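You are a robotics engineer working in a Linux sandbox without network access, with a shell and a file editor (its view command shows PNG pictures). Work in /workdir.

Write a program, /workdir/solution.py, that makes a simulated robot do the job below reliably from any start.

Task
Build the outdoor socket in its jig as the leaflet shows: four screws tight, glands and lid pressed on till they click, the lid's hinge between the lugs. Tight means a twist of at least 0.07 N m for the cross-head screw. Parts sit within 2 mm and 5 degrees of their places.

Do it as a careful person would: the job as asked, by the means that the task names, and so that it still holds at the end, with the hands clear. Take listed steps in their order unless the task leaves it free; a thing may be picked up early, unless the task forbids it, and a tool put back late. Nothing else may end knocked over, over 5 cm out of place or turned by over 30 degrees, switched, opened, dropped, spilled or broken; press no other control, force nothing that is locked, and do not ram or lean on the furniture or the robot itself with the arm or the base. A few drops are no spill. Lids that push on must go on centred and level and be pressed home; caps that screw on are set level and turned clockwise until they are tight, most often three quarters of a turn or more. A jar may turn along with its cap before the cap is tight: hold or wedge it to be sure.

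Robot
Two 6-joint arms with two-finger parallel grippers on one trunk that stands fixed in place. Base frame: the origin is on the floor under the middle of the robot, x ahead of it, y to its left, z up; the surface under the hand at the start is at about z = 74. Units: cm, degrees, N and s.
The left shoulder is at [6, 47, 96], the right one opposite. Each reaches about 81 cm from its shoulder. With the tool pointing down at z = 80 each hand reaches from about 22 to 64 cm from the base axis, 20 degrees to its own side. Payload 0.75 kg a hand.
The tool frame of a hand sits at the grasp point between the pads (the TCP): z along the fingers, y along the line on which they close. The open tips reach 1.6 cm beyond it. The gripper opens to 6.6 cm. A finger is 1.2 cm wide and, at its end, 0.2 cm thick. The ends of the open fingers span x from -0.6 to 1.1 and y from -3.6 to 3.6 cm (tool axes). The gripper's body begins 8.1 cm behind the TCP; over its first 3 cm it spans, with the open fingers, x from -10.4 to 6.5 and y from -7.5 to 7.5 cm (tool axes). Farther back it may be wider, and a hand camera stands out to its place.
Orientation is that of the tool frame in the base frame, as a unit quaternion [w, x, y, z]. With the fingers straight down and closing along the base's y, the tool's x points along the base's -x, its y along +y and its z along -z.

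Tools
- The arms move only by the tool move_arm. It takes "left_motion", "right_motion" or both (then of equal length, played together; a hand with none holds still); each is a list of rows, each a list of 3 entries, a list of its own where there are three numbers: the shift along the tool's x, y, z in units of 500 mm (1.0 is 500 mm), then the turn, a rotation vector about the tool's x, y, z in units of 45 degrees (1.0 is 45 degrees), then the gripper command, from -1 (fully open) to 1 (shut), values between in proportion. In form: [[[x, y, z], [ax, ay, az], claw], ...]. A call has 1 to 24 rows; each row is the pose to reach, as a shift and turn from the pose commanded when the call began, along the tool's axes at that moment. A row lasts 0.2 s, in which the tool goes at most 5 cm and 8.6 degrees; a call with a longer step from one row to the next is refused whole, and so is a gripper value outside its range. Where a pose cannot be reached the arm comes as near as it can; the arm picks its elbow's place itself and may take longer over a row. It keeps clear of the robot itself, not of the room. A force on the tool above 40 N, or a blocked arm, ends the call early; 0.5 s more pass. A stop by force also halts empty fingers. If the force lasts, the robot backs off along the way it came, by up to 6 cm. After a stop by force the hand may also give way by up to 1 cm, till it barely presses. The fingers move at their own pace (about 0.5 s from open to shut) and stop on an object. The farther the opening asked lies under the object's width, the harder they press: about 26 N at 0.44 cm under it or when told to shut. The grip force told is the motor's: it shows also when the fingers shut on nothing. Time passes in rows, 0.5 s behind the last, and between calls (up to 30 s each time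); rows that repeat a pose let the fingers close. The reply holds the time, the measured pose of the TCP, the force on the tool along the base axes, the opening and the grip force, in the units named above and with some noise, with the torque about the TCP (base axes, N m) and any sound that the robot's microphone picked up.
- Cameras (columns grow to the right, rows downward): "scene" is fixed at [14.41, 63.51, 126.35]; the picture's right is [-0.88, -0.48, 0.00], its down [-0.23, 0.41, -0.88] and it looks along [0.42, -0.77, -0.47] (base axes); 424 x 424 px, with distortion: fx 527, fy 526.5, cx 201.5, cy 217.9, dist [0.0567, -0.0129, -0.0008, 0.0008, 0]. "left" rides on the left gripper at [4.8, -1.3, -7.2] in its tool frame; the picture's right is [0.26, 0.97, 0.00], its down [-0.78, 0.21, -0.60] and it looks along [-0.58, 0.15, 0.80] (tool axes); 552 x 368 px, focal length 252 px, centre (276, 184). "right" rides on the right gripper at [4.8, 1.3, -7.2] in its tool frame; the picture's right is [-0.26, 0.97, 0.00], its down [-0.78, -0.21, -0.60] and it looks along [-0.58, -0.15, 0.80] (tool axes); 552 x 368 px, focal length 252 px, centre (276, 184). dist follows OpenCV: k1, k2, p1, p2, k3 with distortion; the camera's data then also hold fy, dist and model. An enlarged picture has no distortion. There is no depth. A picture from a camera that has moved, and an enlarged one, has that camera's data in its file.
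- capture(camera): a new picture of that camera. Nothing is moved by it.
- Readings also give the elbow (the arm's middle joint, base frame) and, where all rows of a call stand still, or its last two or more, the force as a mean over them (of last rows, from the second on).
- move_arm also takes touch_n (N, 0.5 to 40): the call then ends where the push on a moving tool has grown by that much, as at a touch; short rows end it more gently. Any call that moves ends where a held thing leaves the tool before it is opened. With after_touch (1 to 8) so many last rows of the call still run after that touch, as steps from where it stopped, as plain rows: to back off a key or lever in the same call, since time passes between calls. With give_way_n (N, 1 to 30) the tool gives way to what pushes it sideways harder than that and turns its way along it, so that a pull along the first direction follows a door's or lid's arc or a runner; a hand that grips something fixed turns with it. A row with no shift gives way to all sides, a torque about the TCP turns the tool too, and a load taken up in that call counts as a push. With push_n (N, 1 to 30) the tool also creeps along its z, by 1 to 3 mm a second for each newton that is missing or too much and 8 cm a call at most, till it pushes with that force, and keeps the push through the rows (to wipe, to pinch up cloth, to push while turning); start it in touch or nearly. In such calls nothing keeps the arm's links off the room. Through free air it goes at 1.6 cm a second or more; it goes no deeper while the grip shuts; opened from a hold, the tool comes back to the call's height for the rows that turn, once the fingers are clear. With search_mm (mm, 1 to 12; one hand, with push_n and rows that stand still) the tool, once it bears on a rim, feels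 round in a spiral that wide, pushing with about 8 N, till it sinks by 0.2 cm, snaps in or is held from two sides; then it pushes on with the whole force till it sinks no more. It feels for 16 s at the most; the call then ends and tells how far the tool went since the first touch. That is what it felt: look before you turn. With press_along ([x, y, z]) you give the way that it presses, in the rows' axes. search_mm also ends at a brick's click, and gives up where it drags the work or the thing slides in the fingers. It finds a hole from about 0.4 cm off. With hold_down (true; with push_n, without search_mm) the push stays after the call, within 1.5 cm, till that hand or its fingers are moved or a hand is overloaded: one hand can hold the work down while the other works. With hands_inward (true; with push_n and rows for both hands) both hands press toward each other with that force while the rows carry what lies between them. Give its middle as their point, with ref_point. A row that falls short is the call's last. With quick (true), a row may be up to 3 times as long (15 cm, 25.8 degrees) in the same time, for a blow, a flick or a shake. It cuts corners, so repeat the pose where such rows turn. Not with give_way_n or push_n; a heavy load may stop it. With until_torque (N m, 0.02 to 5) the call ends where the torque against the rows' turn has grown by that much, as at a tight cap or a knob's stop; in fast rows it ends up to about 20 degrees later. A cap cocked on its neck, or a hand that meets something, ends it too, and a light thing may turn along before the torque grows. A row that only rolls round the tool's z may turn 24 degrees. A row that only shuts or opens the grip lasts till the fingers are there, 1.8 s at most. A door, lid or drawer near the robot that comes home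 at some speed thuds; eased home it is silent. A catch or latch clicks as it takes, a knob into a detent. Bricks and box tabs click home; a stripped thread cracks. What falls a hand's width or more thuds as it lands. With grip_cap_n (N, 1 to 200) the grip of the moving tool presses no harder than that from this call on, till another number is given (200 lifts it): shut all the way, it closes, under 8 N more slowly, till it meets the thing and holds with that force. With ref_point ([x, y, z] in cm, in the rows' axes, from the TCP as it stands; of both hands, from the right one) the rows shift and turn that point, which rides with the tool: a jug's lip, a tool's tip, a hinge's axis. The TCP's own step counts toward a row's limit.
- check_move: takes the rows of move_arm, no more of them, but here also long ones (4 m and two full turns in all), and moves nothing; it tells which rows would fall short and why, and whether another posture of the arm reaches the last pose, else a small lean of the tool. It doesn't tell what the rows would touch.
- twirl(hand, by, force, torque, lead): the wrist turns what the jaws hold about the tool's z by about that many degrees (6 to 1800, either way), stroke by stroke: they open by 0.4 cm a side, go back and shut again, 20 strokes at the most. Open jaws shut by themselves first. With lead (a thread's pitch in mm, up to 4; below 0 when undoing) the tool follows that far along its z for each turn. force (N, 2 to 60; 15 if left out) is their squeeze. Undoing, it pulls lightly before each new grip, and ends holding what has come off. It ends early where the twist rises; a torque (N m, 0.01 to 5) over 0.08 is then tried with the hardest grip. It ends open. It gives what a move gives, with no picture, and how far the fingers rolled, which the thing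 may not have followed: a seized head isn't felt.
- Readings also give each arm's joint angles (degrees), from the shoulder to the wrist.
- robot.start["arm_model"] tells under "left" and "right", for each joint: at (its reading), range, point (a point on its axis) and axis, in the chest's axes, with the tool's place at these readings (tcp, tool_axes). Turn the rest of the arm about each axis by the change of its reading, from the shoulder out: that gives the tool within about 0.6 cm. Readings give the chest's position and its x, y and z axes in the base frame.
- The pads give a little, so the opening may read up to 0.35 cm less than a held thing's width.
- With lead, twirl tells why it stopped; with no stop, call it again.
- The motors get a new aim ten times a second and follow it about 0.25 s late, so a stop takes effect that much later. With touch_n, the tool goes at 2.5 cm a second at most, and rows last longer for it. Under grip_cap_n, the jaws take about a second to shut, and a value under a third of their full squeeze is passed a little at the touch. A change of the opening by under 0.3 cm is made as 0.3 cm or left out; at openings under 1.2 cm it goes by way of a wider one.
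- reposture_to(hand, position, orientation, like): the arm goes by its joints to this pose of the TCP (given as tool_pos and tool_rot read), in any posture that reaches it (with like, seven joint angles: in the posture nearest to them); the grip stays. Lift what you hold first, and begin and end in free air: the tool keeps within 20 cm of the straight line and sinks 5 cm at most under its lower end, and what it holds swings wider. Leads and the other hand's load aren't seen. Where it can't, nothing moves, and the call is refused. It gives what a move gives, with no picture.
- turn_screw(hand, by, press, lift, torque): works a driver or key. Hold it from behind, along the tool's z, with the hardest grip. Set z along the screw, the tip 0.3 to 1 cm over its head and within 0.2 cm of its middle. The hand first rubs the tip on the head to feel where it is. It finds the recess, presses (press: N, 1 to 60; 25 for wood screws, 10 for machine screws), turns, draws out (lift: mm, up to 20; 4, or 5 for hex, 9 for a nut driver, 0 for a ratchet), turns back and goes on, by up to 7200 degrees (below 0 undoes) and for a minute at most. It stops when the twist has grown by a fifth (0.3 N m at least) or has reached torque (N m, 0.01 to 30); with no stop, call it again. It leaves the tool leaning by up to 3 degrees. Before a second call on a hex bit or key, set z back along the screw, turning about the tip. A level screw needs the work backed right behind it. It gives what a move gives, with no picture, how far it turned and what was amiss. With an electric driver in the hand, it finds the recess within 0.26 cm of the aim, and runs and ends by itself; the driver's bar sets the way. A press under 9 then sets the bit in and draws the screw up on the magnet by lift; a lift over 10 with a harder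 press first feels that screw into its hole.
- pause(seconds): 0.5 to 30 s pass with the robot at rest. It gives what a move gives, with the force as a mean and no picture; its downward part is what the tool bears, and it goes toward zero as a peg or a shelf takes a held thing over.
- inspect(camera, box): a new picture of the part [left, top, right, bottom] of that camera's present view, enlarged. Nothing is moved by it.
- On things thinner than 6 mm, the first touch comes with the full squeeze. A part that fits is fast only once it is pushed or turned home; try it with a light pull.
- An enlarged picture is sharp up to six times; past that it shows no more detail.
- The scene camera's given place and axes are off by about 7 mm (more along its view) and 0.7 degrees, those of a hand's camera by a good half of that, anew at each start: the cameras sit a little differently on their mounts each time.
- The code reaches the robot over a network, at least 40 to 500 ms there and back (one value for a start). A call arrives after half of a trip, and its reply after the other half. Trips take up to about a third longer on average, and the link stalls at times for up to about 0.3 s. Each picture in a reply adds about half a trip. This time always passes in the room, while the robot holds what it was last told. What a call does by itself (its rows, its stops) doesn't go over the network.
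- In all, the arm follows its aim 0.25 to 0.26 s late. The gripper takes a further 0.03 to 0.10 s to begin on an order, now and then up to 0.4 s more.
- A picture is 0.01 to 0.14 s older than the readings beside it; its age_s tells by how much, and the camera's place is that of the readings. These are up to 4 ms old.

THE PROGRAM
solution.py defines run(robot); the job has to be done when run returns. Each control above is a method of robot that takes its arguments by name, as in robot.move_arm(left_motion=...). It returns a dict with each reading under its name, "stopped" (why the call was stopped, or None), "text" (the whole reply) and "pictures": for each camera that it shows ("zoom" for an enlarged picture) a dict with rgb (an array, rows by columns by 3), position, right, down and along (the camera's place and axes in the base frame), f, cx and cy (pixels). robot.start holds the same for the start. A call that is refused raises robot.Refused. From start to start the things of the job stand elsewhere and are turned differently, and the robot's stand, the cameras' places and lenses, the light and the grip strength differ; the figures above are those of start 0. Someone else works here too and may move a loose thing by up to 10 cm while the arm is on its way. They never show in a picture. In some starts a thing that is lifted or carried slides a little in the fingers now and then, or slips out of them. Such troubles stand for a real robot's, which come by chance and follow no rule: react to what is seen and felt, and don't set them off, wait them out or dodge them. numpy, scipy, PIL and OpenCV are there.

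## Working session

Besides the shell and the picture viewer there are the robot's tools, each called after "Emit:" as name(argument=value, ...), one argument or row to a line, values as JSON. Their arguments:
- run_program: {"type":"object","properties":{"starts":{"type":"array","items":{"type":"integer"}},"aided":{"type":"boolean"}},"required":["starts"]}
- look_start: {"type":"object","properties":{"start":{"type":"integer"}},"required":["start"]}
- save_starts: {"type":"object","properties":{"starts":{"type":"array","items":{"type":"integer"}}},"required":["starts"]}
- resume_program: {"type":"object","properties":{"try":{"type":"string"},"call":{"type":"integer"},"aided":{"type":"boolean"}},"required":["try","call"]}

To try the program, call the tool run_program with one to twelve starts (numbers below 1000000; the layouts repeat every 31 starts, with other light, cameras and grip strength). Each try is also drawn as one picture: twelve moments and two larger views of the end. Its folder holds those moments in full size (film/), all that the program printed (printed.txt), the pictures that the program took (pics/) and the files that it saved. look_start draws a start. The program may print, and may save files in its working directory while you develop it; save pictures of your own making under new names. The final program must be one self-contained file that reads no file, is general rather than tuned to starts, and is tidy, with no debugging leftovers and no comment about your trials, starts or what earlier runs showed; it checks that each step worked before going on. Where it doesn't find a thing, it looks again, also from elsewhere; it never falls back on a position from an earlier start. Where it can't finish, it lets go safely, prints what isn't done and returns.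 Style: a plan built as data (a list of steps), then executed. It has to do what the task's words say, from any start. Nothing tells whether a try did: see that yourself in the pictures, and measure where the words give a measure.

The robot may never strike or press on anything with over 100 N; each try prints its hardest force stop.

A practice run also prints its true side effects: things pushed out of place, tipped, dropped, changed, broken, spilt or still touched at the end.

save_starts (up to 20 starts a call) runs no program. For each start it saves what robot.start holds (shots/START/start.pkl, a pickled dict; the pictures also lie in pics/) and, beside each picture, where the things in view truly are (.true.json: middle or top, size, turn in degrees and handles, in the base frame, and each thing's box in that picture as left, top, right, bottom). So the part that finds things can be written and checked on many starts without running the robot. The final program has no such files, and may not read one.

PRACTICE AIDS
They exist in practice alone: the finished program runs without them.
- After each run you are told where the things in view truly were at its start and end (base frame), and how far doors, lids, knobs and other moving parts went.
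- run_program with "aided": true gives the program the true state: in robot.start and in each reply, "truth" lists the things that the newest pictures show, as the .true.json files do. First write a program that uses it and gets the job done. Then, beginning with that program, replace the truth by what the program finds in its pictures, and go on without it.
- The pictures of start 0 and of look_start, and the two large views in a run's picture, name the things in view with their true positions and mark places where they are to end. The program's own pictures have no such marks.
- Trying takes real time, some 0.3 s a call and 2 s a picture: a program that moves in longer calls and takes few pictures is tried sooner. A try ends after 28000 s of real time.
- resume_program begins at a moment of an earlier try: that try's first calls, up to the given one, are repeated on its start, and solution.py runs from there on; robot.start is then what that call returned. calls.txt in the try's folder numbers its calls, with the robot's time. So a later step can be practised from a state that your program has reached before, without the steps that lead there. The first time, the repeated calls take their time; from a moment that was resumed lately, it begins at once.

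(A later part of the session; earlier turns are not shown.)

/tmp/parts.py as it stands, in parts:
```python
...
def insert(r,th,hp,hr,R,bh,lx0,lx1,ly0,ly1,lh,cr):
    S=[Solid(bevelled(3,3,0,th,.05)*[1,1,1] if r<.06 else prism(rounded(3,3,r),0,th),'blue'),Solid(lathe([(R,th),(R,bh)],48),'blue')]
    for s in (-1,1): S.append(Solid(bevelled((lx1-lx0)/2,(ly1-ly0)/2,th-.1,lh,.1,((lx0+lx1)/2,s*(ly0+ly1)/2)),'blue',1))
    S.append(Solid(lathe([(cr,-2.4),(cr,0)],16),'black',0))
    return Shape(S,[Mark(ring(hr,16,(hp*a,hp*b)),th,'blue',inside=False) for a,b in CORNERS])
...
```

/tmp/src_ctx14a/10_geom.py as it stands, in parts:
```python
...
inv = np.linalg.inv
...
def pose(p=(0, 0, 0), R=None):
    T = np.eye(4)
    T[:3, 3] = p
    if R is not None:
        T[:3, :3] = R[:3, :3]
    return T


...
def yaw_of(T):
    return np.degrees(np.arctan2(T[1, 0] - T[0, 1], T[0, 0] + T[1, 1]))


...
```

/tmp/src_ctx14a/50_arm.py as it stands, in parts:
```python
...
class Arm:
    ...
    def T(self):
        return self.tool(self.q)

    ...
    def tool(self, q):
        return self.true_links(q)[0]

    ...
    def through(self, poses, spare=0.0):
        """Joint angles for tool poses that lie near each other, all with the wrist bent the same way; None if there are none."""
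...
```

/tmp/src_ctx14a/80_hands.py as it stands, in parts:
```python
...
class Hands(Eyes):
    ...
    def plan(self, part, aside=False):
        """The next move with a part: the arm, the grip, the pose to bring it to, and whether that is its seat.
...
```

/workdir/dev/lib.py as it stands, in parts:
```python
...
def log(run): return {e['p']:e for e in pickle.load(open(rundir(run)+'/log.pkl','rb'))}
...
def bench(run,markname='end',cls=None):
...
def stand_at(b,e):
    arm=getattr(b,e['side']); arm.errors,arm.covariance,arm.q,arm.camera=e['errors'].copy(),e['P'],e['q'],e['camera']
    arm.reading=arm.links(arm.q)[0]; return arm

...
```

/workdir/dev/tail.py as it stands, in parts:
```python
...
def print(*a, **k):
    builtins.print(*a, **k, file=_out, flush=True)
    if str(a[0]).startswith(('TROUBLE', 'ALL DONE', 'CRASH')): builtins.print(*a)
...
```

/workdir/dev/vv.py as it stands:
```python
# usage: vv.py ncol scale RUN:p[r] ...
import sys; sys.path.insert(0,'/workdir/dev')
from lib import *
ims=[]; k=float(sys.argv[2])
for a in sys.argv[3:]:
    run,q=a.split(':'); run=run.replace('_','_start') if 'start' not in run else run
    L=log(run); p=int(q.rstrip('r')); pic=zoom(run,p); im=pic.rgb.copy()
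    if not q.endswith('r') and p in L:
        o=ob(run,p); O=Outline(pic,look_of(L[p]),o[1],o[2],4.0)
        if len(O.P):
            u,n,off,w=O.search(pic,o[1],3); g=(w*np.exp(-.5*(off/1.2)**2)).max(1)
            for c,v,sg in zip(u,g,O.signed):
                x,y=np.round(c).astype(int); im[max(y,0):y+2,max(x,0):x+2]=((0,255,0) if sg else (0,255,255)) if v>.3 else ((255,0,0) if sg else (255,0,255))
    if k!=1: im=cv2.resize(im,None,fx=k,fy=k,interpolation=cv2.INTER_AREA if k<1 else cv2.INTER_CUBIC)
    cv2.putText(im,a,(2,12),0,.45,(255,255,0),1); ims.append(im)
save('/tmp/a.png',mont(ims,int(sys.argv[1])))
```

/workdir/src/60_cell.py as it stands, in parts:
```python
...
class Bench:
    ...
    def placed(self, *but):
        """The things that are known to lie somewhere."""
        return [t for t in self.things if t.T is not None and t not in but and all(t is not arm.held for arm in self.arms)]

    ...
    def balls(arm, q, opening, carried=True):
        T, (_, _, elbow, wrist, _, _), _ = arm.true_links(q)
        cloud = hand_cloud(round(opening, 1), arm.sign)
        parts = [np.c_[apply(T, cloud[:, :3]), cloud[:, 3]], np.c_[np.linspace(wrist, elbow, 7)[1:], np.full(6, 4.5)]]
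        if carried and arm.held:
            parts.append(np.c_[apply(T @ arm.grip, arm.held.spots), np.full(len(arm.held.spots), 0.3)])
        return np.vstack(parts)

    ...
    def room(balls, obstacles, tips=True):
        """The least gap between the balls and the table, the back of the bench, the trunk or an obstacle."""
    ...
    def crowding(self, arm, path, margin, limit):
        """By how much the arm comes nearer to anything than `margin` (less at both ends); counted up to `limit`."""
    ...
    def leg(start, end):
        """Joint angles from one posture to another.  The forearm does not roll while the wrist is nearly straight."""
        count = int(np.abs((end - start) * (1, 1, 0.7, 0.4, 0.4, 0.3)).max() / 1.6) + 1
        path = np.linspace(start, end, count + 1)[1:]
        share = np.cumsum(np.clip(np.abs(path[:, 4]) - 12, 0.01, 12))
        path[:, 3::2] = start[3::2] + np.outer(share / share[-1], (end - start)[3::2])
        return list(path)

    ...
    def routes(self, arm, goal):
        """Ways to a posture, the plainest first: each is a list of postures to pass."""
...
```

View /tmp/a.png

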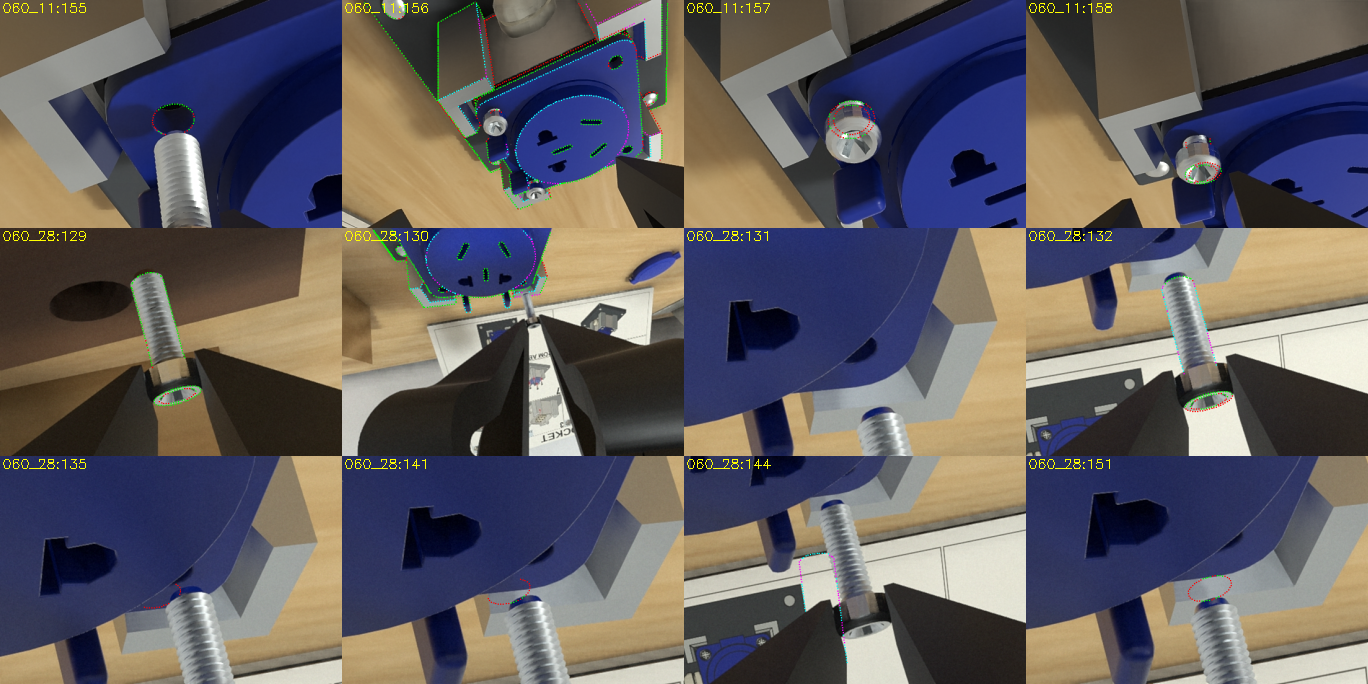

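```bash
cd /workdir; grep -h 'sees screw hole' runs/060*/dev.txt runs/059*/dev.txt | sed 's/.*screw hole //' | tr -d '[]n' | awk '{d=sqrt($6*$6+$7*$7); b=int($1*10)/10; n[b]++; s[b]+=d; if(d>m[b])m[b]=d; c[b]+=$2} END{for(b in n) print b,n[b],s[b]/n[b],m[b],c[b]/n[b]}' | sort -n; grep -n 'TROUBLE' runs/060*/dev.txt runs/059*/dev.txt | cut -c6-150; awk '/^STEP 7/,/^STEP 8/' runs/060_start28/dev.txt | grep -v 'chi\|jaws\|doubt' | cut -c1-170 | head -90
```

```text
0 35 0.0860978 0.363456 1.8
0.1 5 0.183362 0.310644 27
0.2 7 0.1358 0.202237 38.8571
0.3 10 0.118749 0.212132 41.9
0.4 20 0.0851296 0.254951 49.95
0.5 18 0.0351584 0.144222 56.0556
0.6 15 0.0244703 0.07 55.8667
0.7 21 0.035675 0.218403 52.0476
0.8 14 0.0356835 0.0848528 58.7857
0.9 20 0.0321044 0.08544 50.55
1 1 0.114018 0.114018 8
060_start11/dev.txt:308:TROUBLE in 8 lay the gasket on the box : the gasket slipped out of the fingers
060_start11/dev.txt:397:TROUBLE in 9 set the insert on the gasket : the insert slipped out of the fingers
060_start11/dev.txt:554:TROUBLE in 11 stand screw 2 in its hole : the screw 2 does not sit right
060_start11/dev.txt:571:TROUBLE in 11 stand screw 2 in its hole : there is no room to move the screw 2 to
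060_start11/dev.txt:613:TROUBLE in 11 stand screw 2 in its hole : there is no room to move the screw 2 to
060_start11/dev.txt:655:TROUBLE in 11 stand screw 2 in its hole : there is no room to move the screw 2 to
060_start16/dev.txt:437:TROUBLE in 9 set the insert on the gasket : the insert slipped out of the fingers
060_start16/dev.txt:557:TROUBLE in 9 set the insert on the gasket : the insert slipped out of the fingers
060_start16/dev.txt:658:TROUBLE in 9 set the insert on the gasket : could not get hold of the insert
060_start16/dev.txt:730:TROUBLE in 9 set the insert on the gasket : the insert does not sit right
060_start2/dev.txt:201:TROUBLE in 6 press in the right gland : the right gland did not click
060_start2/dev.txt:275:TROUBLE in 7 press in the left gland : the left gland slipped out of the fingers
060_start2/dev.txt:720:TROUBLE in 14 drive screw 1 tight : screw 1 did not run in tight
060_start2/dev.txt:846:TROUBLE in 19 press the lid on : there is no free way for the left arm
060_start2/dev.txt:848:TROUBLE in 19 press the lid on : there is no free way for the left arm
060_start20/dev.txt:293:TROUBLE in 8 lay the gasket on the box : the gasket slipped out of the fingers
060_start20/dev.txt:365:TROUBLE in 9 set the insert on the gasket : the insert slipped out of the fingers
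060_start23/dev.txt:345:TROUBLE in 8 lay the gasket on the box : the gasket slipped out of the fingers
060_start23/dev.txt:571:TROUBLE in 11 stand screw 2 in its hole : the screw 2 does not sit right
060_start23/dev.txt:924:TROUBLE in 19 press the lid on : the lid does not sit right
060_start25/dev.txt:48:TROUBLE in 3 set the box into the jig : the box slipped out of the fingers
060_start25/dev.txt:97:TROUBLE in 3 set the box into the jig : the box does not show in its place
060_start25/dev.txt:195:TROUBLE in 3 set the box into the jig : there is no room to move the box to
060_start25/dev.txt:240:TROUBLE in 3 set the box into the jig : there is no room to move the box to
060_start28/dev.txt:277:TROUBLE in 7 press in the left gland : the left gland did not click
060_start28/dev.txt:665:TROUBLE in 10 stand screw 1 in its hole : screw 1 does not go into its hole
060_start28/dev.txt:684:TROUBLE in 10 stand screw 1 in its hole : the screw 1 slipped out of the fingers
060_start28/dev.txt:827:TROUBLE in 10 stand screw 1 in its hole : could not find the screw 1
060_start28/dev.txt:889:TROUBLE in 10 stand screw 1 in its hole : there is no room to move the screw 1 to
060_start29/dev.txt:157:TROUBLE in 4 lay the terminal strip into the box : the driver does not go into the tool block
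060_start29/dev.txt:411:TROUBLE in 5 get the terminal strip into its pocket : the terminal strip does not drop into its pocket
060_start29/dev.txt:921:TROUBLE in 14 drive screw 1 tight : screw 1 did not run in tight
060_start3/dev.txt:272:TROUBLE in 8 lay the gasket on the box : the gasket slipped out of the fingers
059_start12/dev.txt:737:TROUBLE in 17 drive screw 3 tight : screw 3 did not run in tight
059_start19/dev.txt:868:TROUBLE in 19 press the lid on : the right arm was stopped on its way: stopped in row 11 (right hand): the arm was blocke
059_start19/dev.txt:912:TROUBLE in 19 press the lid on : the right arm cannot go straight to where it should
059_start19/dev.txt:970:TROUBLE in 19 press the lid on : the right arm was stopped on its way: stopped in row 5 (right hand): the force on the to
059_start19/dev.txt:985:TROUBLE in 19 press the lid on : the driver does not go into the tool block
059_start27/dev.txt:125:TROUBLE in 4 lay the terminal strip into the box : there is no free way for the right arm
059_start27/dev.txt:181:TROUBLE in 4 lay the terminal strip into the box : there is no free way for the right arm
059_start27/dev.txt:887:TROUBLE in 11 stand screw 2 in its hole : screw 2 does not go into its hole
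059_start9/dev.txt:621:TROUBLE in 12 stand screw 3 in its hole : the screw 3 does not show in its place
STEP 7 press in the left gland
[219] plan ('left gland', (False,), 'right', 30, array([0.13, 0.02, 0.6 ]), 'n', array([35.,  0.]), -7, array([ 0.5 , -0.  , -0.87]), False)
  [224 p63] r sees stand 0.83 n456 reach 1.3 d [ 0.09  0.07 -0.05] [0.2 0.  0.3]
  [225 p64] r sees left gland 0.94 n254 reach 0.7 d [-0.02 -0.01  0.06] [ 0.2 -0.7  0.3]
  [227 p65] r sees left gland 0.94 n287 reach 0.4 d [ 0.01  0.01 -0.03] [ 0.1 -0.3 -0. ]
[228] settle (array([ 0.02, -0.05,  0.04]), array([-0.34, -0.26,  0.42]))
  [232 p66] r sees left gland 0.90 n271 reach 0.3 d [-0.04 -0.01 -0.03] [ 0.2 -0.7 -0.5]
[232] pick (True, 2.13, array([-0.05, -0.01, -0.08,  0.55, -0.48, -0.93]))
  [235 p67] r sees left gland 0.85 n274 reach 0.2 d [ 0.01 -0.   -0.01] [-0.   0.1 -0.1]
   feel left 0.87 short 0.93 [0.03 0.18 0.93] [ 1.3  1.2 -1.6]
   feel left 0.67 short 0.88 [0.02 0.2  0.88] [ 2.   2.9 -1. ]
   feel left 0.47 short 0.68 [-0.03  0.17  0.68] [ 1.8  3.  -1.2]
   feel left 0.27 short 0.34 [-0.07  0.04  0.34] [ 1.2  2.3 -1.3]
   feel left 0.07 short 0.09 [-0.08  0.06  0.09] [ 1.4  1.4 -0.8]
   feel left -0.13 short 0.01 [-0.04  0.13  0.01] [ 1.1  2.1 -0.5]
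   feel left -0.33 short 0.01 [0.01 0.16 0.01] [1.  1.7 1.3]
   feel left -0.53 short 0.00 [0.04 0.16 0.  ] [-0.4  0.8  4.2]
  [248 p68] r sees left gland 0.91 n254 reach 1.1 d [-0.03  0.    0.02] [ 0.  -0.9 -0.1]
[248] plan ('left gland', (False,), 'left', 30, array([-0.08, -0.1 ,  0.72]), 'F', array([56.01, -1.86]), -157, array([ 0.13, -0.87, -0.48]), True)
  [256 p69] l sees left gland 0.85 n239 reach 1.5 d [-0.11 -0.04  0.03] [-0.7 -1.1  0. ]
  [258 p70] l sees left gland 0.81 n366 reach 0.6 d [ 0.02 -0.01 -0.01] [ 0.2 -0.1 -0. ]
  [260 p71] l sees left gland 0.80 n369 reach 0.6 d [ 0.01  0.03 -0.02] [-0.   0.2 -0.1]
[262] settle (array([ 0.1 , -0.06,  0.03]), array([0.  , 0.02, 0.22]))
  [266 p72] l sees left gland 0.47 n304 reach 0.3 d [-0.11 -0.06 -0.34] [-2.2  1.8  0.6]
  [266 p72] l sees left gland 0.50 n332 reach 0.8 d [-0.38 -0.12 -1.14] [-6.3  7.9 -4. ]
[266] pick (True, 2.13, array([-0.01, -0.02, -0.02, -0.  , -0.02, -0.22]))
  [270 p73] l sees jig 0.72 n640 reach 1.0 d [ 0.02  0.26 -0.05] [ 0.1 -0.6  0.6]
  [273 p74] l sees left gland 0.59 n328 reach 0.2 d [ 0.01  0.04 -0.02] [0.3 0.1 0.6]
  [273 p74] l sees left gland 0.59 n331 reach 0.8 d [ 0.01  0.05 -0.02] [0.4 0.7 0.9]
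  [274 p75] l sees jig 0.71 n529 reach 0.2 d [-0.02  0.11 -0.05] [0.1 0.1 0.6]
  line up [0.12 0.65 0.06] [-0.1  0.  -0.1]
[275] settle (array([ 0.01, -0.02,  0.03]), array([0.05, 0.  , 0.04]))
  [276 p76] l sees left gland 0.58 n330 reach 0.2 d [ 0.02  0.04 -0.01] [0.1 0.1 1. ]
  [276 p76] l sees left gland 0.57 n319 reach 0.8 d [ 0.05 -0.05  0.03] [-2.8 -0.8  2.1]
  [277 p77] l sees jig 0.62 n618 reach 0.1 d [0.01 0.04 0.01] [-0.1 -0.2  0.5]
  line up [ 0.01 -0.06  0.03] [ 0.1  0.1 -0.1]
   feel left 0.94 short 0.98 [ 0.02  0.98 -0.05] [-0.2  0.1 -0.2]
   feel left 0.74 short 0.85 [ 0.03  0.85 -0.04] [ 0.1  0.5 -0.1]
   feel left 0.54 short 0.65 [ 0.09  0.65 -0.06] [-0.5  1.2  0.5]
   feel left 0.34 short 0.46 [ 0.07  0.46 -0.01] [-3.4  5.4  2.2]
   press 10 [-0.24 -0.43  0.22] [ 3.1  5.5 -3.2]
   press 14 [-0.23 -0.51  0.27] [ 6.4  8.2 -4.5]
   press 18 [-0.25 -0.55  0.29] [ 6.3 11.9 -5.3]
  [285] STOPPED stopped in row 5 (left hand): the arm was blocked; the commanded pose is now the measured one
   press 22 [-0.18 -0.3   0.11] [ 5.2 14.  -5.1]
  [286] STOPPED stopped in row 5 (left hand): the arm was blocked; the commanded pose is now the measured one
   press 26 [-0.18 -0.33  0.12] [-1.9  0.7 -0.5]
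TROUBLE in 7 press in the left gland : the left gland did not click
  [293 p78] l sees left gland 0.45 n322 reach 0.6 d [-0.18 -0.07 -0.41] [-2.1  3.7 -0.2]
  [293 p78] l sees left gland 0.50 n326 reach 0.8 d [-0.38 -0.15 -1.12] [-5.9  8.4  4.3]
  [297 p79] l sees left gland 0.62 n331 reach 0.2 d [ 0.03  0.06 -0.04] [0.2 0.1 0.9]
  [297 p79] l sees left gland 0.51 n367 reach 0.8 d [ 0.14  0.06 -0.05] [ 0.8  0.8 10.2]
  [298 p80] l sees jig 0.64 n645 reach 0.1 d [0.01 0.01 0.01] [ 0.  -0.2  0.4]
  line up [0.04 0.71 0.38] [-0.6  0.  -0.1]
[299] settle (array([-0.02,  0.03,  0.02]), array([ 0.01, -0.03, -0.1 ]))
  [300 p81] l sees left gland 0.59 n331 reach 0.2 d [ 0.03  0.05 -0.04] [0.4 0.1 0.8]
  [300 p81] l sees left gland 0.57 n316 reach 0.8 d [ 0.09 -0.23  0.02] [-3.6 -0.5  1. ]
  [301 p82] l sees jig 0.63 n614 reach 0.1 d [0.   0.01 0.01] [-0.1 -0.   0.4]
  line up [-0.02  0.02  0.01] [ 0.  -0.1 -0.2]
   feel left 1.02 short 0.95 [-0.04  0.95 -0.05] [ 0.  -0.2  0.1]
   feel left 0.82 short 0.83 [-0.01  0.83 -0.08] [ 0.4 -0.4  0.1]
   feel left 0.62 short 0.61 [0.02 0.61 0.01] [-0.3 -0.5  0. ]
   feel left 0.42 short 0.42 [-0.05  0.42  0.  ] [-0.  -0.2 -0.2]
   feel left 0.22 short 0.22 [0.   0.22 0.04] [ 0.5 -0.4  0. ]
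   feel left 0.02 short 0.07 [0.04 0.07 0.02] [-0.2  0.1  0.3]
   feel left -0.18 short 0.03 [ 0.09  0.03 -0.01] [-2.9  3.2  1.6]
   feel left -0.38 short -0.03 [ 0.11 -0.03 -0.02] [-5.5  8.8  3.7]
   press 10 [-0.04 -0.07  0.05] [ 1.2 11.1 -1.5]
  [311]  heard: snap
   press 14 [-0.08 -0.18  0.08] [ 2.  13.7 -1.4]
CPU 12
MARK s8 call 315 clock 522.2
STEP 8 lay the gasket on the box
```

```bash
cd /workdir; export OMP_NUM_THREADS=1; python3 dev/vv.py 4 0.62 060_28:71 060_28:72r 060_28:76r 060_28:77 060_28:78r 060_28:79r 060_28:81 060_28:82;  awk '/^STEP 6/,/^STEP 7/' runs/060_start2/dev.txt | grep -v 'chi\|jaws\|doubt' | cut -c1-170 | head -60
```

```text
STEP 6 press in the right gland
[163] plan ('right gland', (False,), 'right', 37, array([0.02, 0.13, 0.84]), 'F', array([50.81, -7.99]), -142, array([ 0.3 ,  0.8 , -0.52]), True)
  [169 p49] r sees stand 0.87 n356 reach 1.4 d [-0.33  0.01 -0.18] [-0.4 -0.4  0.1]
  [170 p50] r sees right gland 0.96 n288 reach 0.8 d [-0.03 -0.01 -0.04] [-1.1  0.1 -0.4]
  [172 p51] r sees right gland 0.95 n364 reach 0.5 d [ 0.04 -0.05  0.  ] [-0.4  0.2 -0.1]
[174] settle (array([-0.01, -0.07,  0.05]), array([-0.2 , -0.11, -0.12]))
  [178 p52] r sees right gland 0.85 n280 reach 0.3 d [0.04 0.15 0.08] [-2.9 -3.1  5. ]
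[178] pick (True, 2.13, array([ 0.06,  0.22,  0.03, -2.85, -2.84,  5.14]))
  [182 p53] r sees jig 0.61 n757 reach 0.7 d [-0.09 -0.02 -0.13] [-0.4  0.   0.1]
  [185 p54] r sees right gland 0.67 n269 reach 0.2 d [-0.01  0.05  0.02] [ 0.1 -0.5  0.6]
  [185 p54] r sees right gland 0.68 n281 reach 0.8 d [-0.01  0.07  0.03] [ 1.4 -3.8  1.9]
  [186 p55] r sees jig 0.72 n542 reach 0.2 d [-0.06 -0.1  -0.1 ] [-1.4 -0.1 -0. ]
  line up [ 0.04 -0.94 -0.05] [ 0.5 -0.6  0.7]
[188] settle (array([-0.02,  0.06,  0.04]), array([ 0.03, -0.03, -0.02]))
  [189 p56] r sees right gland 0.55 n265 reach 0.2 d [0.03 0.06 0.01] [ 0.6 -1.1 -0.2]
  [189 p56] r sees right gland 0.56 n262 reach 0.8 d [0.05 0.1  0.02] [ 1.7 -5.5 -0.7]
  [190 p57] r sees jig 0.67 n623 reach 0.1 d [-0.03 -0.02 -0.06] [-1.   0.   0.1]
  line up [-0.    0.04  0.03] [ 0.3 -0.  -0. ]
   feel left 0.96 short 1.03 [ 0.04 -1.03  0.02] [-0.3  0.3 -0.1]
   feel left 0.76 short 0.89 [ 0.16 -0.89  0.13] [-0.2 -0.6  0.2]
   feel left 0.56 short 0.88 [ 0.28 -0.88 -0.03] [-0.9 -1.6  0.4]
   feel left 0.36 short 0.88 [ 0.34 -0.88 -0.09] [-0.8 -2.5  0.9]
   feel left 0.16 short 0.87 [ 0.42 -0.87 -0.19] [-1.  -3.9  1.2]
   feel left -0.04 short 0.90 [ 0.55 -0.9  -0.24] [-2.1 -4.3  1.1]
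   wriggle [0. 0. 0.] [0. 0. 0.] [ 0.13 -0.45 -0.24] [ 2.7 -0.1 -2.6]
   wriggle [0. 0. 0.] [-0.13  0.    0.24] [-0.11 -0.21 -0.01] [ 2.8  1.  -2.4]
   wriggle [0. 0. 0.] [-0.02  0.    0.25] [-0.06 -0.13  0.12] [-1.7 -1.6 -0.9]
   press 10 [-0.03  0.46  0.25] [ 3.5 -6.6 -3.8]
   press 14 [-0.05  0.48  0.26] [ 5.  -9.8 -4.8]
   press 18 [-0.01  0.49  0.33] [  3.2 -15.3  -3.8]
  [203] STOPPED stopped in row 6 (right hand): the arm was blocked (hand on something outside); the commanded pose is now the measured one
   press 22 [0.13 0.35 0.29] [  4.  -18.3  -4.8]
  [204] STOPPED stopped in row 6 (right hand): the arm was blocked (hand on something outside); the commanded pose is now the measured one
   press 26 [0.12 0.4  0.34] [  7.7 -20.5  -5. ]
TROUBLE in 6 press in the right gland : the right gland did not click
  [211 p58] r sees right gland 0.86 n300 reach 0.6 d [-0.01  0.07  0.05] [5.7 1.2 2.9]
  [216 p59] r sees right gland 0.68 n308 reach 0.2 d [ 0.02  0.18 -0.  ] [-0.2  0.  -0.9]
  [217 p60] r sees jig 0.63 n665 reach 0.3 d [ 0.02 -0.11 -0.16] [-1.6 -0.1 -0.1]
  line up [-0.17 -0.71  0.16] [-0.6  0.2 -0.4]
[219] settle (array([ 0.04, -0.02,  0.01]), array([ 0.12,  0.03, -0.07]))
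  [220 p61] r sees right gland 0.62 n324 reach 0.2 d [0.01 0.02 0.  ] [-0.1 -0.1 -0.2]
  [220 p61] r sees right gland 0.61 n313 reach 0.8 d [0.01 0.03 0.  ] [ 0.1 -0.7 -0.1]
  [221 p62] r sees jig 0.61 n643 reach 0.1 d [ 0.01 -0.04 -0.06] [-0.8 -0.  -0. ]
  line up [ 0.03 -0.    0.02] [ 0.3  0.  -0. ]
   feel left 1.00 short 1.03 [ 0.07 -1.03  0.04] [0.  0.4 0.5]
   feel left 0.80 short 0.92 [ 0.09 -0.92  0.01] [ 0.3 -0.   0.3]
   feel left 0.60 short 0.63 [ 0.09 -0.63 -0.03] [-0.3  0.1  0.5]
   feel left 0.40 short 0.49 [ 0.08 -0.49  0.01] [-0.6 -0.1  0. ]
   feel left 0.20 short 0.28 [ 0.06 -0.28 -0.06] [0.3 0.  0.1]
   feel left 0.00 short 0.19 [ 0.09 -0.19 -0.05] [-0.5 -0.9  0.5]
   feel left -0.20 short 0.12 [ 0.15 -0.12 -0.14] [-2.3 -3.   2.4]
   feel left -0.40 short 0.11 [ 0.16 -0.11 -0.16] [-6.1 -7.1  4.4]
   press 10 [-0.03  0.02  0.06] [ -0.5 -12.2  -0.5]
  [231]  heard: snap
   press 14 [-0.1   0.12  0.1 ] [  0.7 -13.6  -1.1]
CPU 9
MARK s7 call 235 clock 432.3
STEP 7 press in the left gland
```

View /tmp/a.png

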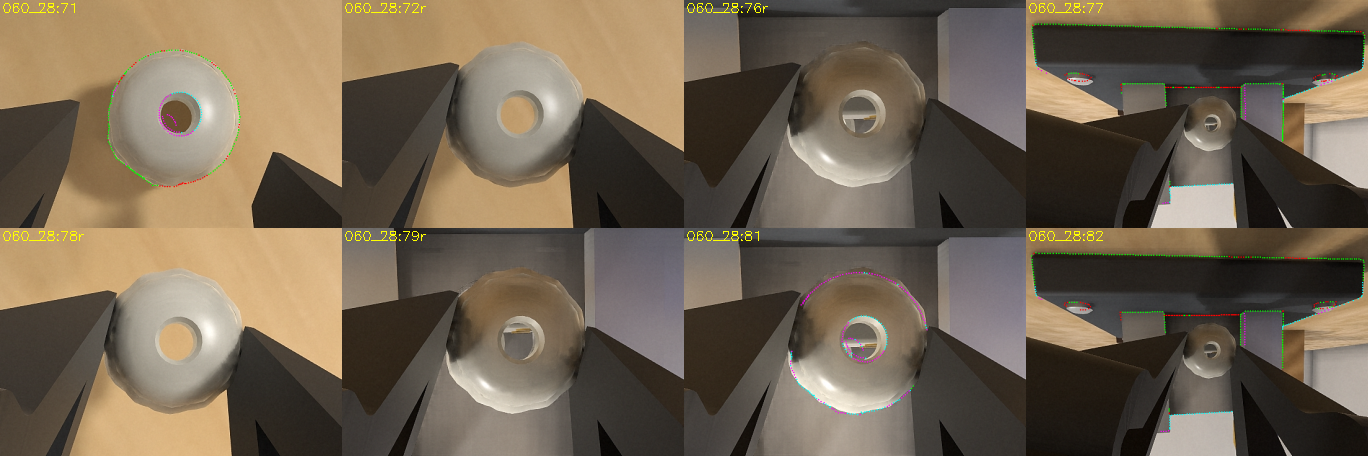

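```bash
cd /workdir; for r in 060_start2 060_start29; do awk '/^STEP 14/,/^STEP 15/' runs/$r/dev.txt | grep -v 'chi\|jaws\|doubt' | cut -c1-150 | tail -n +5 | head -48; done
```

```text
[712] settle (array([-0.  , -0.01, -0.04]), array([0.34, 0.11, 0.16]))
  [716 p204] r sees electric driver 0.89 n432 reach 0.6 d [ 0.    0.01 -0.07] [0.2 0.1 0.5]
  [719 p205] r sees jig 0.92 n684 reach 0.5 d [-0.    0.07  0.04] [ 0.3  0.3 -0.3]
  [720 p206] r sees screw 1 0.62 n93 reach 0.4 d [-0.    0.02 -0.03] [-0.  -0.1 -0. ]
  [721 p207] r sees electric driver 0.98 n430 reach 0.2 d [-0. -0. -0.] [-0.   0.   0.1]
  [722 p208] r sees jig 0.92 n694 reach 0.3 d [-0.03  0.    0.01] [ 0.1  0.2 -0.1]
  line up [-0.18  0.03  1.66] [-0.3 -0.5  0.1]
[725] settle (array([ 0.04, -0.07, -0.05]), array([-0.04, -0.11, -0.31]))
  [726 p209] r sees electric driver 0.98 n430 reach 0.2 d [ 0.01  0.   -0.  ] [ 0. -0. -0.]
  [727 p210] r sees jig 0.91 n662 reach 0.2 d [-0.02  0.03  0.06] [ 0.   0.2 -0.1]
  line up [ 0.08 -0.08 -0.08] [-0.  -0.2 -0.3]
[731] settle (array([-0.04,  0.03,  0.06]), array([-0.1 ,  0.05, -0.06]))
   feel left -0.24 short -0.03 [-0.02 -0.03 -0.03] [-0.2  0.3  0.3]
   feel left -0.44 short -0.04 [ 0.06 -0.04 -0.04] [-0.8 -0.4  1.2]
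   feel left -0.64 short -0.09 [ 0.17 -0.08 -0.09] [-0.1 -0.8  1.4]
   feel left -0.84 short -0.21 [ 0.34 -0.16 -0.21] [-0.3 -1.2  1.7]
[740] settle (array([-0.04,  0.06,  0.1 ]), array([-0.1 , -0.11, -0.06]))
   feel left -0.20 short -0.00 [-0.02  0.04 -0.  ] [-0.1  0.2  0.6]
   feel left -0.40 short -0.01 [ 0.08  0.12 -0.01] [ 0.1 -0.   1.3]
   feel left -0.60 short -0.01 [ 0.11  0.16 -0.01] [-0.4 -0.1  2.5]
   drive [-0.12  0.23 -0.5 ] [ 0.13  0.19 11.97]
TROUBLE in 14 drive screw 1 tight : screw 1 did not run in tight
  [757 p211] r sees jig 0.95 n688 reach 0.3 d [-0.06 -0.07  0.  ] [ 0.1 -0.   0.2]
  [758 p212] r sees screw 1 0.68 n93 reach 0.4 d [-0.14 -0.08 -0.05] [-0.  0.  0.]
  [759 p213] r sees electric driver 0.99 n429 reach 0.2 d [0.   0.05 0.07] [0.1 0.  0.2]
  [760 p214] r sees jig 0.95 n701 reach 0.3 d [-0.03 -0.04 -0.01] [ 0.1 -0.   0.1]
  line up [0.04 0.22 1.82] [ 0.1 -0.1  0.1]
[761] settle (array([ 0.03, -0.12,  0.18]), array([ 0.39, -0.19, -0.13]))
  [762 p215] r sees electric driver 0.98 n432 reach 0.2 d [-0.01  0.01  0.01] [0. 0. 0.]
  [763 p216] r sees jig 0.94 n668 reach 0.2 d [0.05 0.12 0.02] [ 0.3 -0.1 -0. ]
  line up [ 0.03 -0.08  0.16] [ 0.2 -0.  -0.1]
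[765] settle (array([ 0.08, -0.03, -0.13]), array([0.23, 0.12, 0.05]))
   feel left -0.43 short -0.44 [ 0.02 -0.04 -0.44] [ 0.4 -0.2 -0.1]
   feel left -0.63 short -0.57 [ 0.03  0.01 -0.57] [-0.4 -0.5  0.6]
   feel left -0.83 short -0.59 [ 0.08  0.01 -0.59] [0.2 0.8 0.3]
   feel left -1.03 short -0.63 [ 0.04  0.04 -0.63] [-0.3 -0.3  1.5]
  [770]  heard: click
   drive [-0.06  0.   -0.76] [1.3  0.66 9.16]
CPU 5
MARK s15 call 773 clock 1411.9
STEP 15 drive screw 4 tight
[1010] settle (array([-0.03,  0.08, -0.03]), array([-0.28, -0.2 ,  0.25]))
  [1014 p271] r sees electric driver 0.77 n472 reach 0.6 d [ 0.25  0.04 -0.  ] [-0.1 -0.8 -0.6]
  [1017 p272] r sees jig 0.88 n738 reach 0.4 d [-0.05  0.06  0.13] [0.5 0.1 0. ]
  [1018 p273] r sees screw 1 0.56 n100 reach 0.4 d [-0.05 -0.05  0.05] [-0.   0.1  0. ]
  [1019 p274] r sees electric driver 0.91 n479 reach 0.2 d [0.04 0.03 0.01] [ 0.1 -0.2  0.3]
  [1020 p275] r sees jig 0.88 n752 reach 0.3 d [-0.03 -0.01  0.03] [ 0.2  0.1 -0. ]
  line up [ 0.48 -0.14  1.58] [-0.6 -0.9 -0.3]
[1023] settle (array([-0.01,  0.07,  0.12]), array([-0.12,  0.  , -0.01]))
  [1024 p276] r sees electric driver 0.89 n483 reach 0.2 d [ 0.01  0.01 -0.  ] [ 0.  -0.1  0.1]
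  [1025 p277] r sees jig 0.85 n727 reach 0.2 d [0.02 0.07 0.08] [ 0.2 -0.2  0. ]
  line up [-0.01 -0.01  0.06] [-0.2  0.1  0. ]
[1030] settle (array([-0.04, -0.02, -0.07]), array([ 0.11, -0.12,  0.03]))
   feel left -0.37 short -0.27 [ 0.05 -0.   -0.27] [-0.1 -0.7  0.9]
   feel left -0.57 short -0.29 [ 0.08 -0.01 -0.29] [-0.9 -1.   2.6]
  [1035]  heard: click
   drive [-0.32  0.05 -0.89] [ 0.11  0.19 10.79]
TROUBLE in 14 drive screw 1 tight : screw 1 did not run in tight
  [1041 p278] r sees jig 0.86 n777 reach 0.2 d [-0.03  0.05 -0.03] [-0.3  0.1 -0.3]
  [1042 p279] r sees screw 1 0.71 n99 reach 0.4 d [-0.13  0.04 -0.05] [-0. -0. -0.]
  [1043 p280] r sees electric driver 0.89 n469 reach 0.2 d [0.33 0.03 0.03] [ 0.1 -1.1  0.5]
  [1044 p281] r sees jig 0.86 n788 reach 0.3 d [-0.03 -0.02  0.01] [-0.2  0.1 -0.1]
  line up [0.32 0.04 1.76] [ 0.8 -1.4  0.9]
[1047] settle (array([-0.04,  0.11,  0.11]), array([-0.13, -0.13,  0.18]))
  [1048 p282] r sees electric driver 0.89 n478 reach 0.2 d [-0.04 -0.01 -0.26] [-0.   0.1  0.1]
  [1049 p283] r sees jig 0.81 n768 reach 0.2 d [0.02 0.05 0.03] [-0.  -0.  -0.1]
  line up [-0.07  0.03 -0.16] [-0.2  0.   0.2]
[1052] settle (array([ 0.05, -0.05, -0.04]), array([ 0.03,  0.11, -0.01]))
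   feel left -0.34 short -0.38 [-0.   -0.09 -0.38] [ 0.2 -0.3 -0.4]
   feel left -0.54 short -0.53 [ 0.03 -0.12 -0.53] [-0.2 -0.7  0.5]
   feel left -0.74 short -0.59 [ 0.06 -0.05 -0.59] [-0.5 -0.1  1. ]
   feel left -0.94 short -0.64 [ 0.06  0.01 -0.64] [-1.1  0.   1.2]
   feel left -1.14 short -0.71 [ 0.15  0.01 -0.71] [-1.3 -0.5  2.8]
  [1058]  heard: click
   drive [-0.01 -0.06 -0.8 ] [ 1.    0.04 10.31]
CPU 6
MARK s15 call 1061 clock 1754.7
STEP 15 drive screw 4 tight
```

```bash
cd /workdir; awk '/^STEP 19/,/^STEP 20/' runs/060_start2/dev.txt | grep -v 'chi\|jaws\|doubt\|feel' | cut -c1-220 | head -24;  awk '/^STEP 19/,/^STEP 20/' runs/060_start23/dev.txt | grep -v 'chi\|jaws\|doubt' | cut -c1-170 | head -70
```

```text
STEP 19 press the lid on
[859] plan ('lid', (False,), 'left', 15, array([-0.  ,  0.  ,  0.35]), 'F', array([28.99,  3.01]), 135, array([-0.02,  0.26, -0.97]), False)
  [864 p240] l sees lid 0.93 n277 reach 1.3 d [-0.1  -0.39  0.05] [-1.1  0.6 -0.8]
  [866 p241] l sees lid 0.91 n351 reach 0.4 d [ 0.01 -0.    0.02] [-0.6  0.4 -0. ]
  [868 p242] l sees lid 0.91 n350 reach 0.4 d [-0.   -0.01 -0.02] [-0.5  0.3 -0.1]
[869] settle (array([-0.04, -0.11, -0.12]), array([-0.  , -0.3 , -0.15]))
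  [873 p243] l sees lid 0.90 n349 reach 0.3 d [-0.01  0.01  0.05] [-0.6  0.  -0.3]
[873] pick (True, 5.21, array([ 0.06, -0.03,  0.17, -0.04,  0.65, -0.12]))
TROUBLE in 19 press the lid on : there is no free way for the left arm
  [876 p244] l sees lid 0.91 n344 reach 0.6 d [0. 0. 0.] [-0.  0. -0.]
TROUBLE in 19 press the lid on : there is no free way for the left arm
  [879 p245] l sees lid 0.91 n344 reach 0.6 d [ 0.  0. -0.] [ 0.  0. -0.]
  [884 p246] l sees lid 0.82 n343 reach 0.2 d [ 0.01  0.01 -0.03] [-0.2 -1.5 -4.8]
  [896 p247] l sees lid 0.90 n287 reach 1.2 d [ 0.01  0.1  -0.1 ] [ 4.7 -0.3 -2. ]
[896] plan ('lid', (False,), 'left', 0, array([0.  , 0.  , 0.35]), 'F', array([29.  ,  3.02]), 90, array([ 0.,  0., -1.]), False)
  [900 p248] l sees lid 0.82 n278 reach 1.4 d [0.05 0.04 0.01] [-2.  -0.9  0. ]
  [902 p249] l sees lid 0.79 n351 reach 0.5 d [-0.03 -0.07  0.04] [-0.6  0.   0.1]
  [904 p250] l sees lid 0.83 n345 reach 0.5 d [ 0.02  0.03 -0.01] [-0.6 -0.5  0.4]
[905] settle (array([ 0.01, -0.09,  0.07]), array([-0.31, -0.16,  0.35]))
  [909 p251] l sees lid 0.82 n359 reach 0.3 d [-0.09 -0.13  0.14] [-0.1  1.  -0.4]
[909] pick (True, 5.22, array([ 0.08, -0.02,  0.07, -1.13, -0.39, -0.82]))
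  [913 p252] l sees lid 0.86 n349 reach 0.2 d [-0.01  0.   -0.  ] [-0.1 -0.3  0.1]
  [923 p253] l sees lid 0.89 n291 reach 1.2 d [ 0.01 -0.03 -0.06] [-1.8  0.1  0.2]
[923] plan ('lid', (False,), 'right', 22, array([0.  , 0.  , 0.35]), 'F', array([50.81, -4.99]), 0, array([ 0.37, -0.  , -0.93]), True)
STEP 19 press the lid on
[893] plan ('lid', (False,), 'left', 29, array([-0.  , -0.  ,  0.35]), 'F', array([29.01,  3.02]), 75, array([-0.04, -0.48, -0.87]), False)
  [898 p252] l sees lid 0.89 n272 reach 1.3 d [-0.05 -0.08 -0.18] [-0.9 -1.3 -1.6]
  [900 p253] l sees lid 0.92 n338 reach 0.4 d [ 0.02 -0.03  0.  ] [-0.1 -0.9 -0.1]
  [902 p254] l sees lid 0.93 n339 reach 0.4 d [ 0.03 -0.01 -0.02] [-0.2 -0.7  0.1]
  [904 p255] l sees lid 0.93 n335 reach 0.4 d [-0.02  0.02 -0.02] [-0.1 -0.7  0.1]
  [906 p256] l sees lid 0.92 n338 reach 0.4 d [0.03 0.04 0.01] [-0.2 -0.7  0. ]
[909] settle (array([-0.03, -0.01,  0.01]), array([0.15, 0.14, 0.26]))
  [913 p257] l sees lid 0.89 n294 reach 0.3 d [-0.01 -0.01 -0.4 ] [ 0.9 -1.  -1.4]
[913] pick (True, 5.11, array([-0.02,  0.02, -0.41, -1.33, -0.11, -1.69]))
  [917 p258] l sees lid 0.91 n302 reach 0.2 d [-0.  0. -0.] [-0.2 -0.2  0. ]
   feel left 1.10 short 1.24 [ 0.21 -0.    1.24] [ 0.1 -0.6 -0.6]
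   feel left 0.90 short 1.06 [0.15 0.02 1.06] [ 0.  -0.6 -0.5]
   feel left 0.70 short 0.94 [ 0.09 -0.05  0.94] [ 0.2 -1.3 -0.3]
   feel left 0.50 short 0.74 [ 0.1  -0.08  0.74] [ 0.  -0.6 -0.1]
   feel left 0.30 short 0.53 [ 0.07 -0.07  0.53] [ 0.3 -0.8 -0.4]
   feel left 0.10 short 0.41 [ 0.07 -0.1   0.41] [-0.1 -0.2  1.3]
   feel left -0.10 short 0.38 [ 0.08 -0.18  0.38] [-0.6  0.7  3.4]
  [929 p259] l sees lid 0.93 n291 reach 1.1 d [ 0.05 -0.05  0.25] [-4.5 -1.6  0.1]
[929] plan ('lid', (False,), 'right', 15, array([-0.  ,  0.  ,  0.35]), 'F', array([49.39, -3.8 ]), 0, array([ 0.24,  0.09, -0.97]), True)
  [937 p260] r sees lid 0.92 n277 reach 1.3 d [ 0.24  0.04 -0.34] [1.6 3.6 0.7]
  [939 p261] r sees lid 0.88 n354 reach 0.4 d [-0.04 -0.   -0.03] [-0.4  0.4  0.1]
  [941 p262] r sees lid 0.88 n354 reach 0.4 d [-0.01  0.02  0.02] [ 0.2  0.2 -0.1]
  [943 p263] r sees lid 0.88 n359 reach 0.4 d [ 0.01  0.   -0.  ] [ 0.   0.1 -0.1]
[945] settle (array([-0.02, -0.04, -0.05]), array([-0.02,  0.37, -0.09]))
  [949 p264] r sees lid 0.85 n348 reach 0.3 d [ 0.01 -0.01  0.01] [-0.4 -1.5 -0.8]
[949] pick (True, 5.22, array([ 0.03, -0.  ,  0.06, -1.81, -0.11, -0.84]))
  [954 p265] r sees lid 0.84 n344 reach 0.2 d [ 0.01 -0.01  0.01] [-0.3  0.   0.4]
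  [955 p266] r sees jig 0.84 n651 reach 0.3 d [0.05 0.02 0.05] [-0.1  0.  -0. ]
  line up [-0.23 -0.02  1.01] [0.2 0.3 0.3]
[956] settle (array([-0.14,  0.06, -0.02]), array([-0.03,  0.4 ,  0.26]))
  [957 p267] r sees lid 0.85 n347 reach 0.2 d [0. 0. 0.] [-0.1  0.  -0. ]
  [958 p268] r sees jig 0.85 n717 reach 0.1 d [ 0.04 -0.02  0.04] [-0.1  0.  -0.1]
  line up [-0.17  0.07 -0.05] [-0.1  0.4  0.3]
  [959 p269] r sees lid 0.84 n346 reach 0.2 d [0. 0. 0.] [ 0.1 -0.1  0.1]
  [960 p270] r sees jig 0.85 n729 reach 0.1 d [0.01 0.03 0.06] [ 0. -0. -0.]
  line up [-0.17  0.04  0.81] [-0.1  0.4  0.3]
[962] settle (array([-0.01, -0.  ,  0.07]), array([-0.12, -0.11, -0.02]))
  [963 p271] r sees lid 0.83 n346 reach 0.2 d [0.   0.   0.01] [-0.1 -0.1 -0.1]
  [964 p272] r sees jig 0.82 n780 reach 0.1 d [-0.01 -0.05 -0.03] [-0.2  0.   0. ]
  line up [0.02 0.04 0.12] [-0.1 -0.2 -0.1]
   feel left 0.82 short 0.71 [-0.06 -0.02  0.71] [ 0.4  0.2 -0.4]
   feel left 0.62 short 0.69 [-0.04  0.03  0.69] [ 0.9  0.8 -0. ]
   feel left 0.42 short 0.48 [-0.02  0.03  0.48] [ 0.3 -0.2 -0.3]
   feel left 0.22 short 0.34 [0.01 0.06 0.34] [ 0.9  0.2 -0.1]
   feel left 0.02 short 0.20 [0.04 0.06 0.2 ] [1.3 0.6 0.4]
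   feel left -0.18 short 0.19 [0.06 0.09 0.19] [ 0.4 -0.8  2.2]
   feel left -0.38 short 0.11 [0.09 0.08 0.11] [-0.3 -1.4  3.1]
[977] settle (array([ 0.02, -0.04, -0.08]), array([-0.04,  0.17, -0.01]))
   feel left 0.62 short 0.66 [ 0.07 -0.01  0.66] [0.2 0.  0.2]
   feel left 0.42 short 0.39 [ 0.05 -0.09  0.39] [-0.4 -0.3  0. ]
   feel left 0.22 short 0.38 [ 0.08 -0.08  0.38] [-0.1 -0.2  1.3]
   feel left 0.02 short 0.36 [ 0.1  -0.05  0.36] [-2.  -1.6  3.2]
   press 10 [-0.09 -0.03 -0.09] [ 0.4 -0.3 10.6]
  [983]  heard: snap
   press 15 [-0.07 -0.01 -0.14] [ 0.6  0.1 15.5]
  [987 p273] r sees jig 0.84 n1060 reach 0.2 d [ 0.    0.05 -0.04] [-0.   0.1  0.1]
  [988 p274] r sees lid 0.63 n304 reach 0.6 d [-0.02 -0.01 -0.03] [  4.1  -5.2 179.4]
  misfit lid [ -0.02  -0.01  -0.03   4.09  -5.24 179.37]
TROUBLE in 19 press the lid on : the lid does not sit right
[988] plan ('lid', (False,), 'right', 15, array([-0.  ,  0.  ,  0.35]), 'F', array([29.  , -2.98]), 90, array([-0.  , -0.26, -0.97]), False)
  [992 p275] r sees lid 0.67 n261 reach 1.2 d [ 0.04 -0.01  0.17] [  -2.7    5.  -171.1]
[992] pick (False, 6.59, None)
[992] plan ('lid', (False,), 'right', 22, array([ 0.  , -0.  ,  0.35]), 'F', array([49.39, -3.8 ]), 0, array([ 0.37,  0.  , -0.93]), True)
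  [996 p276] r sees lid 0.71 n254 reach 1.2 d [-0.02 -0.04 -0.03] [ 0.3  2.7 -0.1]
  [998 p277] r sees lid 0.67 n315 reach 0.3 d [ 0.02  0.01 -0.03] [-0.8 -0.2  0. ]
  [1000 p278] r sees lid 0.65 n317 reach 0.3 d [ 0.    0.02 -0.  ] [-0.2 -0.8 -0. ]
[1003] settle (array([-0.09, -0.06, -0.07]), array([-0.11,  0.21, -0.27]))
  [1006]  heard: pop
  [1007 p279] r sees lid 0.84 n333 reach 0.3 d [ 0.04  0.03 -0.1 ] [ 0.7 -0.8  0.1]
```

```bash
cd /workdir; export OMP_NUM_THREADS=1 OPENBLAS_NUM_THREADS=1; cat > /tmp/t.py <<'E'
import sys; sys.path.insert(0,'/workdir/dev')
from lib import *
run='060_start2'
b=bench(run,'s19'); L=log(run)
arm,grip,goal,last=b.plan(b.lid); print(arm.side,grip.lean,goal[:3,3],yaw_of(goal), b.lid.T[:3,3])
stand_at(b,L[244]); arm.width=5.21; arm.held=b.lid; arm.grip=arm.camera@L[244]['T']
print(arm.q, arm.T[:3,3], b.right.T[:3,3], b.right.q)
way=arm.through([pose(Z*3)@goal@inv(arm.grip),goal@inv(arm.grip)]); print(way)
obs=b.placed()
for q in (arm.q,way[0]):
    B=b.balls(arm,q,arm.width); print({t.name:round(float(b.room(B,[t])),2) for t in obs if b.room(B,[t])<b.room(B,[])},b.room(B,[]))
n=0
for k,route in enumerate(b.routes(arm,way[0])):
    if any(q is None for q in route): continue
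    path=[arm.q]
    for q in route: path+=b.leg(path[-1],q)
    n+=1
    if n%25==1:
        g=[b.room(b.balls(arm,q,arm.width),obs) for q in path]; i=np.argmin(g)
        th=cKDTree(b.balls(b.right,b.right.q,6.6)[:,:3]); 
        o=min((th.query(B[::4,:3])[0]-B[::4,3]).min()-6 for B in (b.balls(arm,q,arm.width) for q in path))
        print(k,b.crowding(arm,path,2,99),min(g),i,len(path),path[i],arm.tool(path[i])[:3,3],o)
print(n)
E
python3 /tmp/t.py
```

```text
left 15 [28.986  3.014 74.   ] 135.0 [62.042 18.611 73.995]
[-32.11  -18.687  34.074  13.373  62.518 130.763] [61.314 17.997 78.612] [ 53.851 -15.695  93.522] [  51.761  -41.531   82.286 -100.813   65.234  -50.411]
[[-66.398 -25.181  47.137   7.711  81.923  17.904]
 [-66.398 -22.13   47.23    7.751  78.791  17.642]]
{} 2.5895976567129795
{} 2.699999524397012
0 4.508831467081769 0.8870599269866943 13 23 [-52.371 -22.524  41.793  10.027  73.985  64.074] [42.917  5.649 78.11 ] -2.5088314670817686
26 2.3811430422348145 2.5895976567129795 0 55 [-32.11  -18.687  34.074  13.373  62.518 130.763] [61.314 17.997 78.612] -1.093711731313257
52 4.910898999631596 2.5895976567129795 0 71 [-32.11  -18.687  34.074  13.373  62.518 130.763] [61.314 17.997 78.612] -4.048259133941625
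78 5.975240696805743 2.5895976567129795 0 61 [-32.11  -18.687  34.074  13.373  62.518 130.763] [61.314 17.997 78.612] -4.806636101647602
103 5.002678386352286 2.5895976567129795 0 79 [-32.11  -18.687  34.074  13.373  62.518 130.763] [61.314 17.997 78.612] -4.102017651688187
130 5.286410959390304 2.5895976567129795 0 49 [-32.11  -18.687  34.074  13.373  62.518 130.763] [61.314 17.997 78.612] -4.214953375251159
157 6.605907341038139 -3.775775004686669 56 100 [-66.511 -37.744  69.338 -35.71   71.291  62.974] [15.308 -0.452 83.241] -4.605907341038139
183 7.716194012580398 2.5895976567129795 0 86 [-32.11  -18.687  34.074  13.373  62.518 130.763] [61.314 17.997 78.612] -5.716194012580398
212 3.3269776784782144 2.5895976567129795 0 61 [-32.11  -18.687  34.074  13.373  62.518 130.763] [61.314 17.997 78.612] -2.1764665291466665
237 4.698048026977576 2.5895976567129795 0 69 [-32.11  -18.687  34.074  13.373  62.518 130.763] [61.314 17.997 78.612] -3.873535077668808
264 5.379001525140339 2.5895976567129795 0 57 [-32.11  -18.687  34.074  13.373  62.518 130.763] [61.314 17.997 78.612] -3.5964855837228673
289 5.264588899027618 2.5895976567129795 0 97 [-32.11  -18.687  34.074  13.373  62.518 130.763] [61.314 17.997 78.612] -3.9508009889861286
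315 6.133873140940609 2.5895976567129795 0 80 [-32.11  -18.687  34.074  13.373  62.518 130.763] [61.314 17.997 78.612] -4.466190005608623
345 8.182873738294337 -0.03444834351539611 34 64 [-54.206 -26.818  41.86    7.563  53.013 101.329] [45.626 -2.782 83.51 ] -6.1828737382943375
374 5.0385619050048 2.5895976567129795 0 57 [-32.11  -18.687  34.074  13.373  62.518 130.763] [61.314 17.997 78.612] -4.15494383267656
374
```

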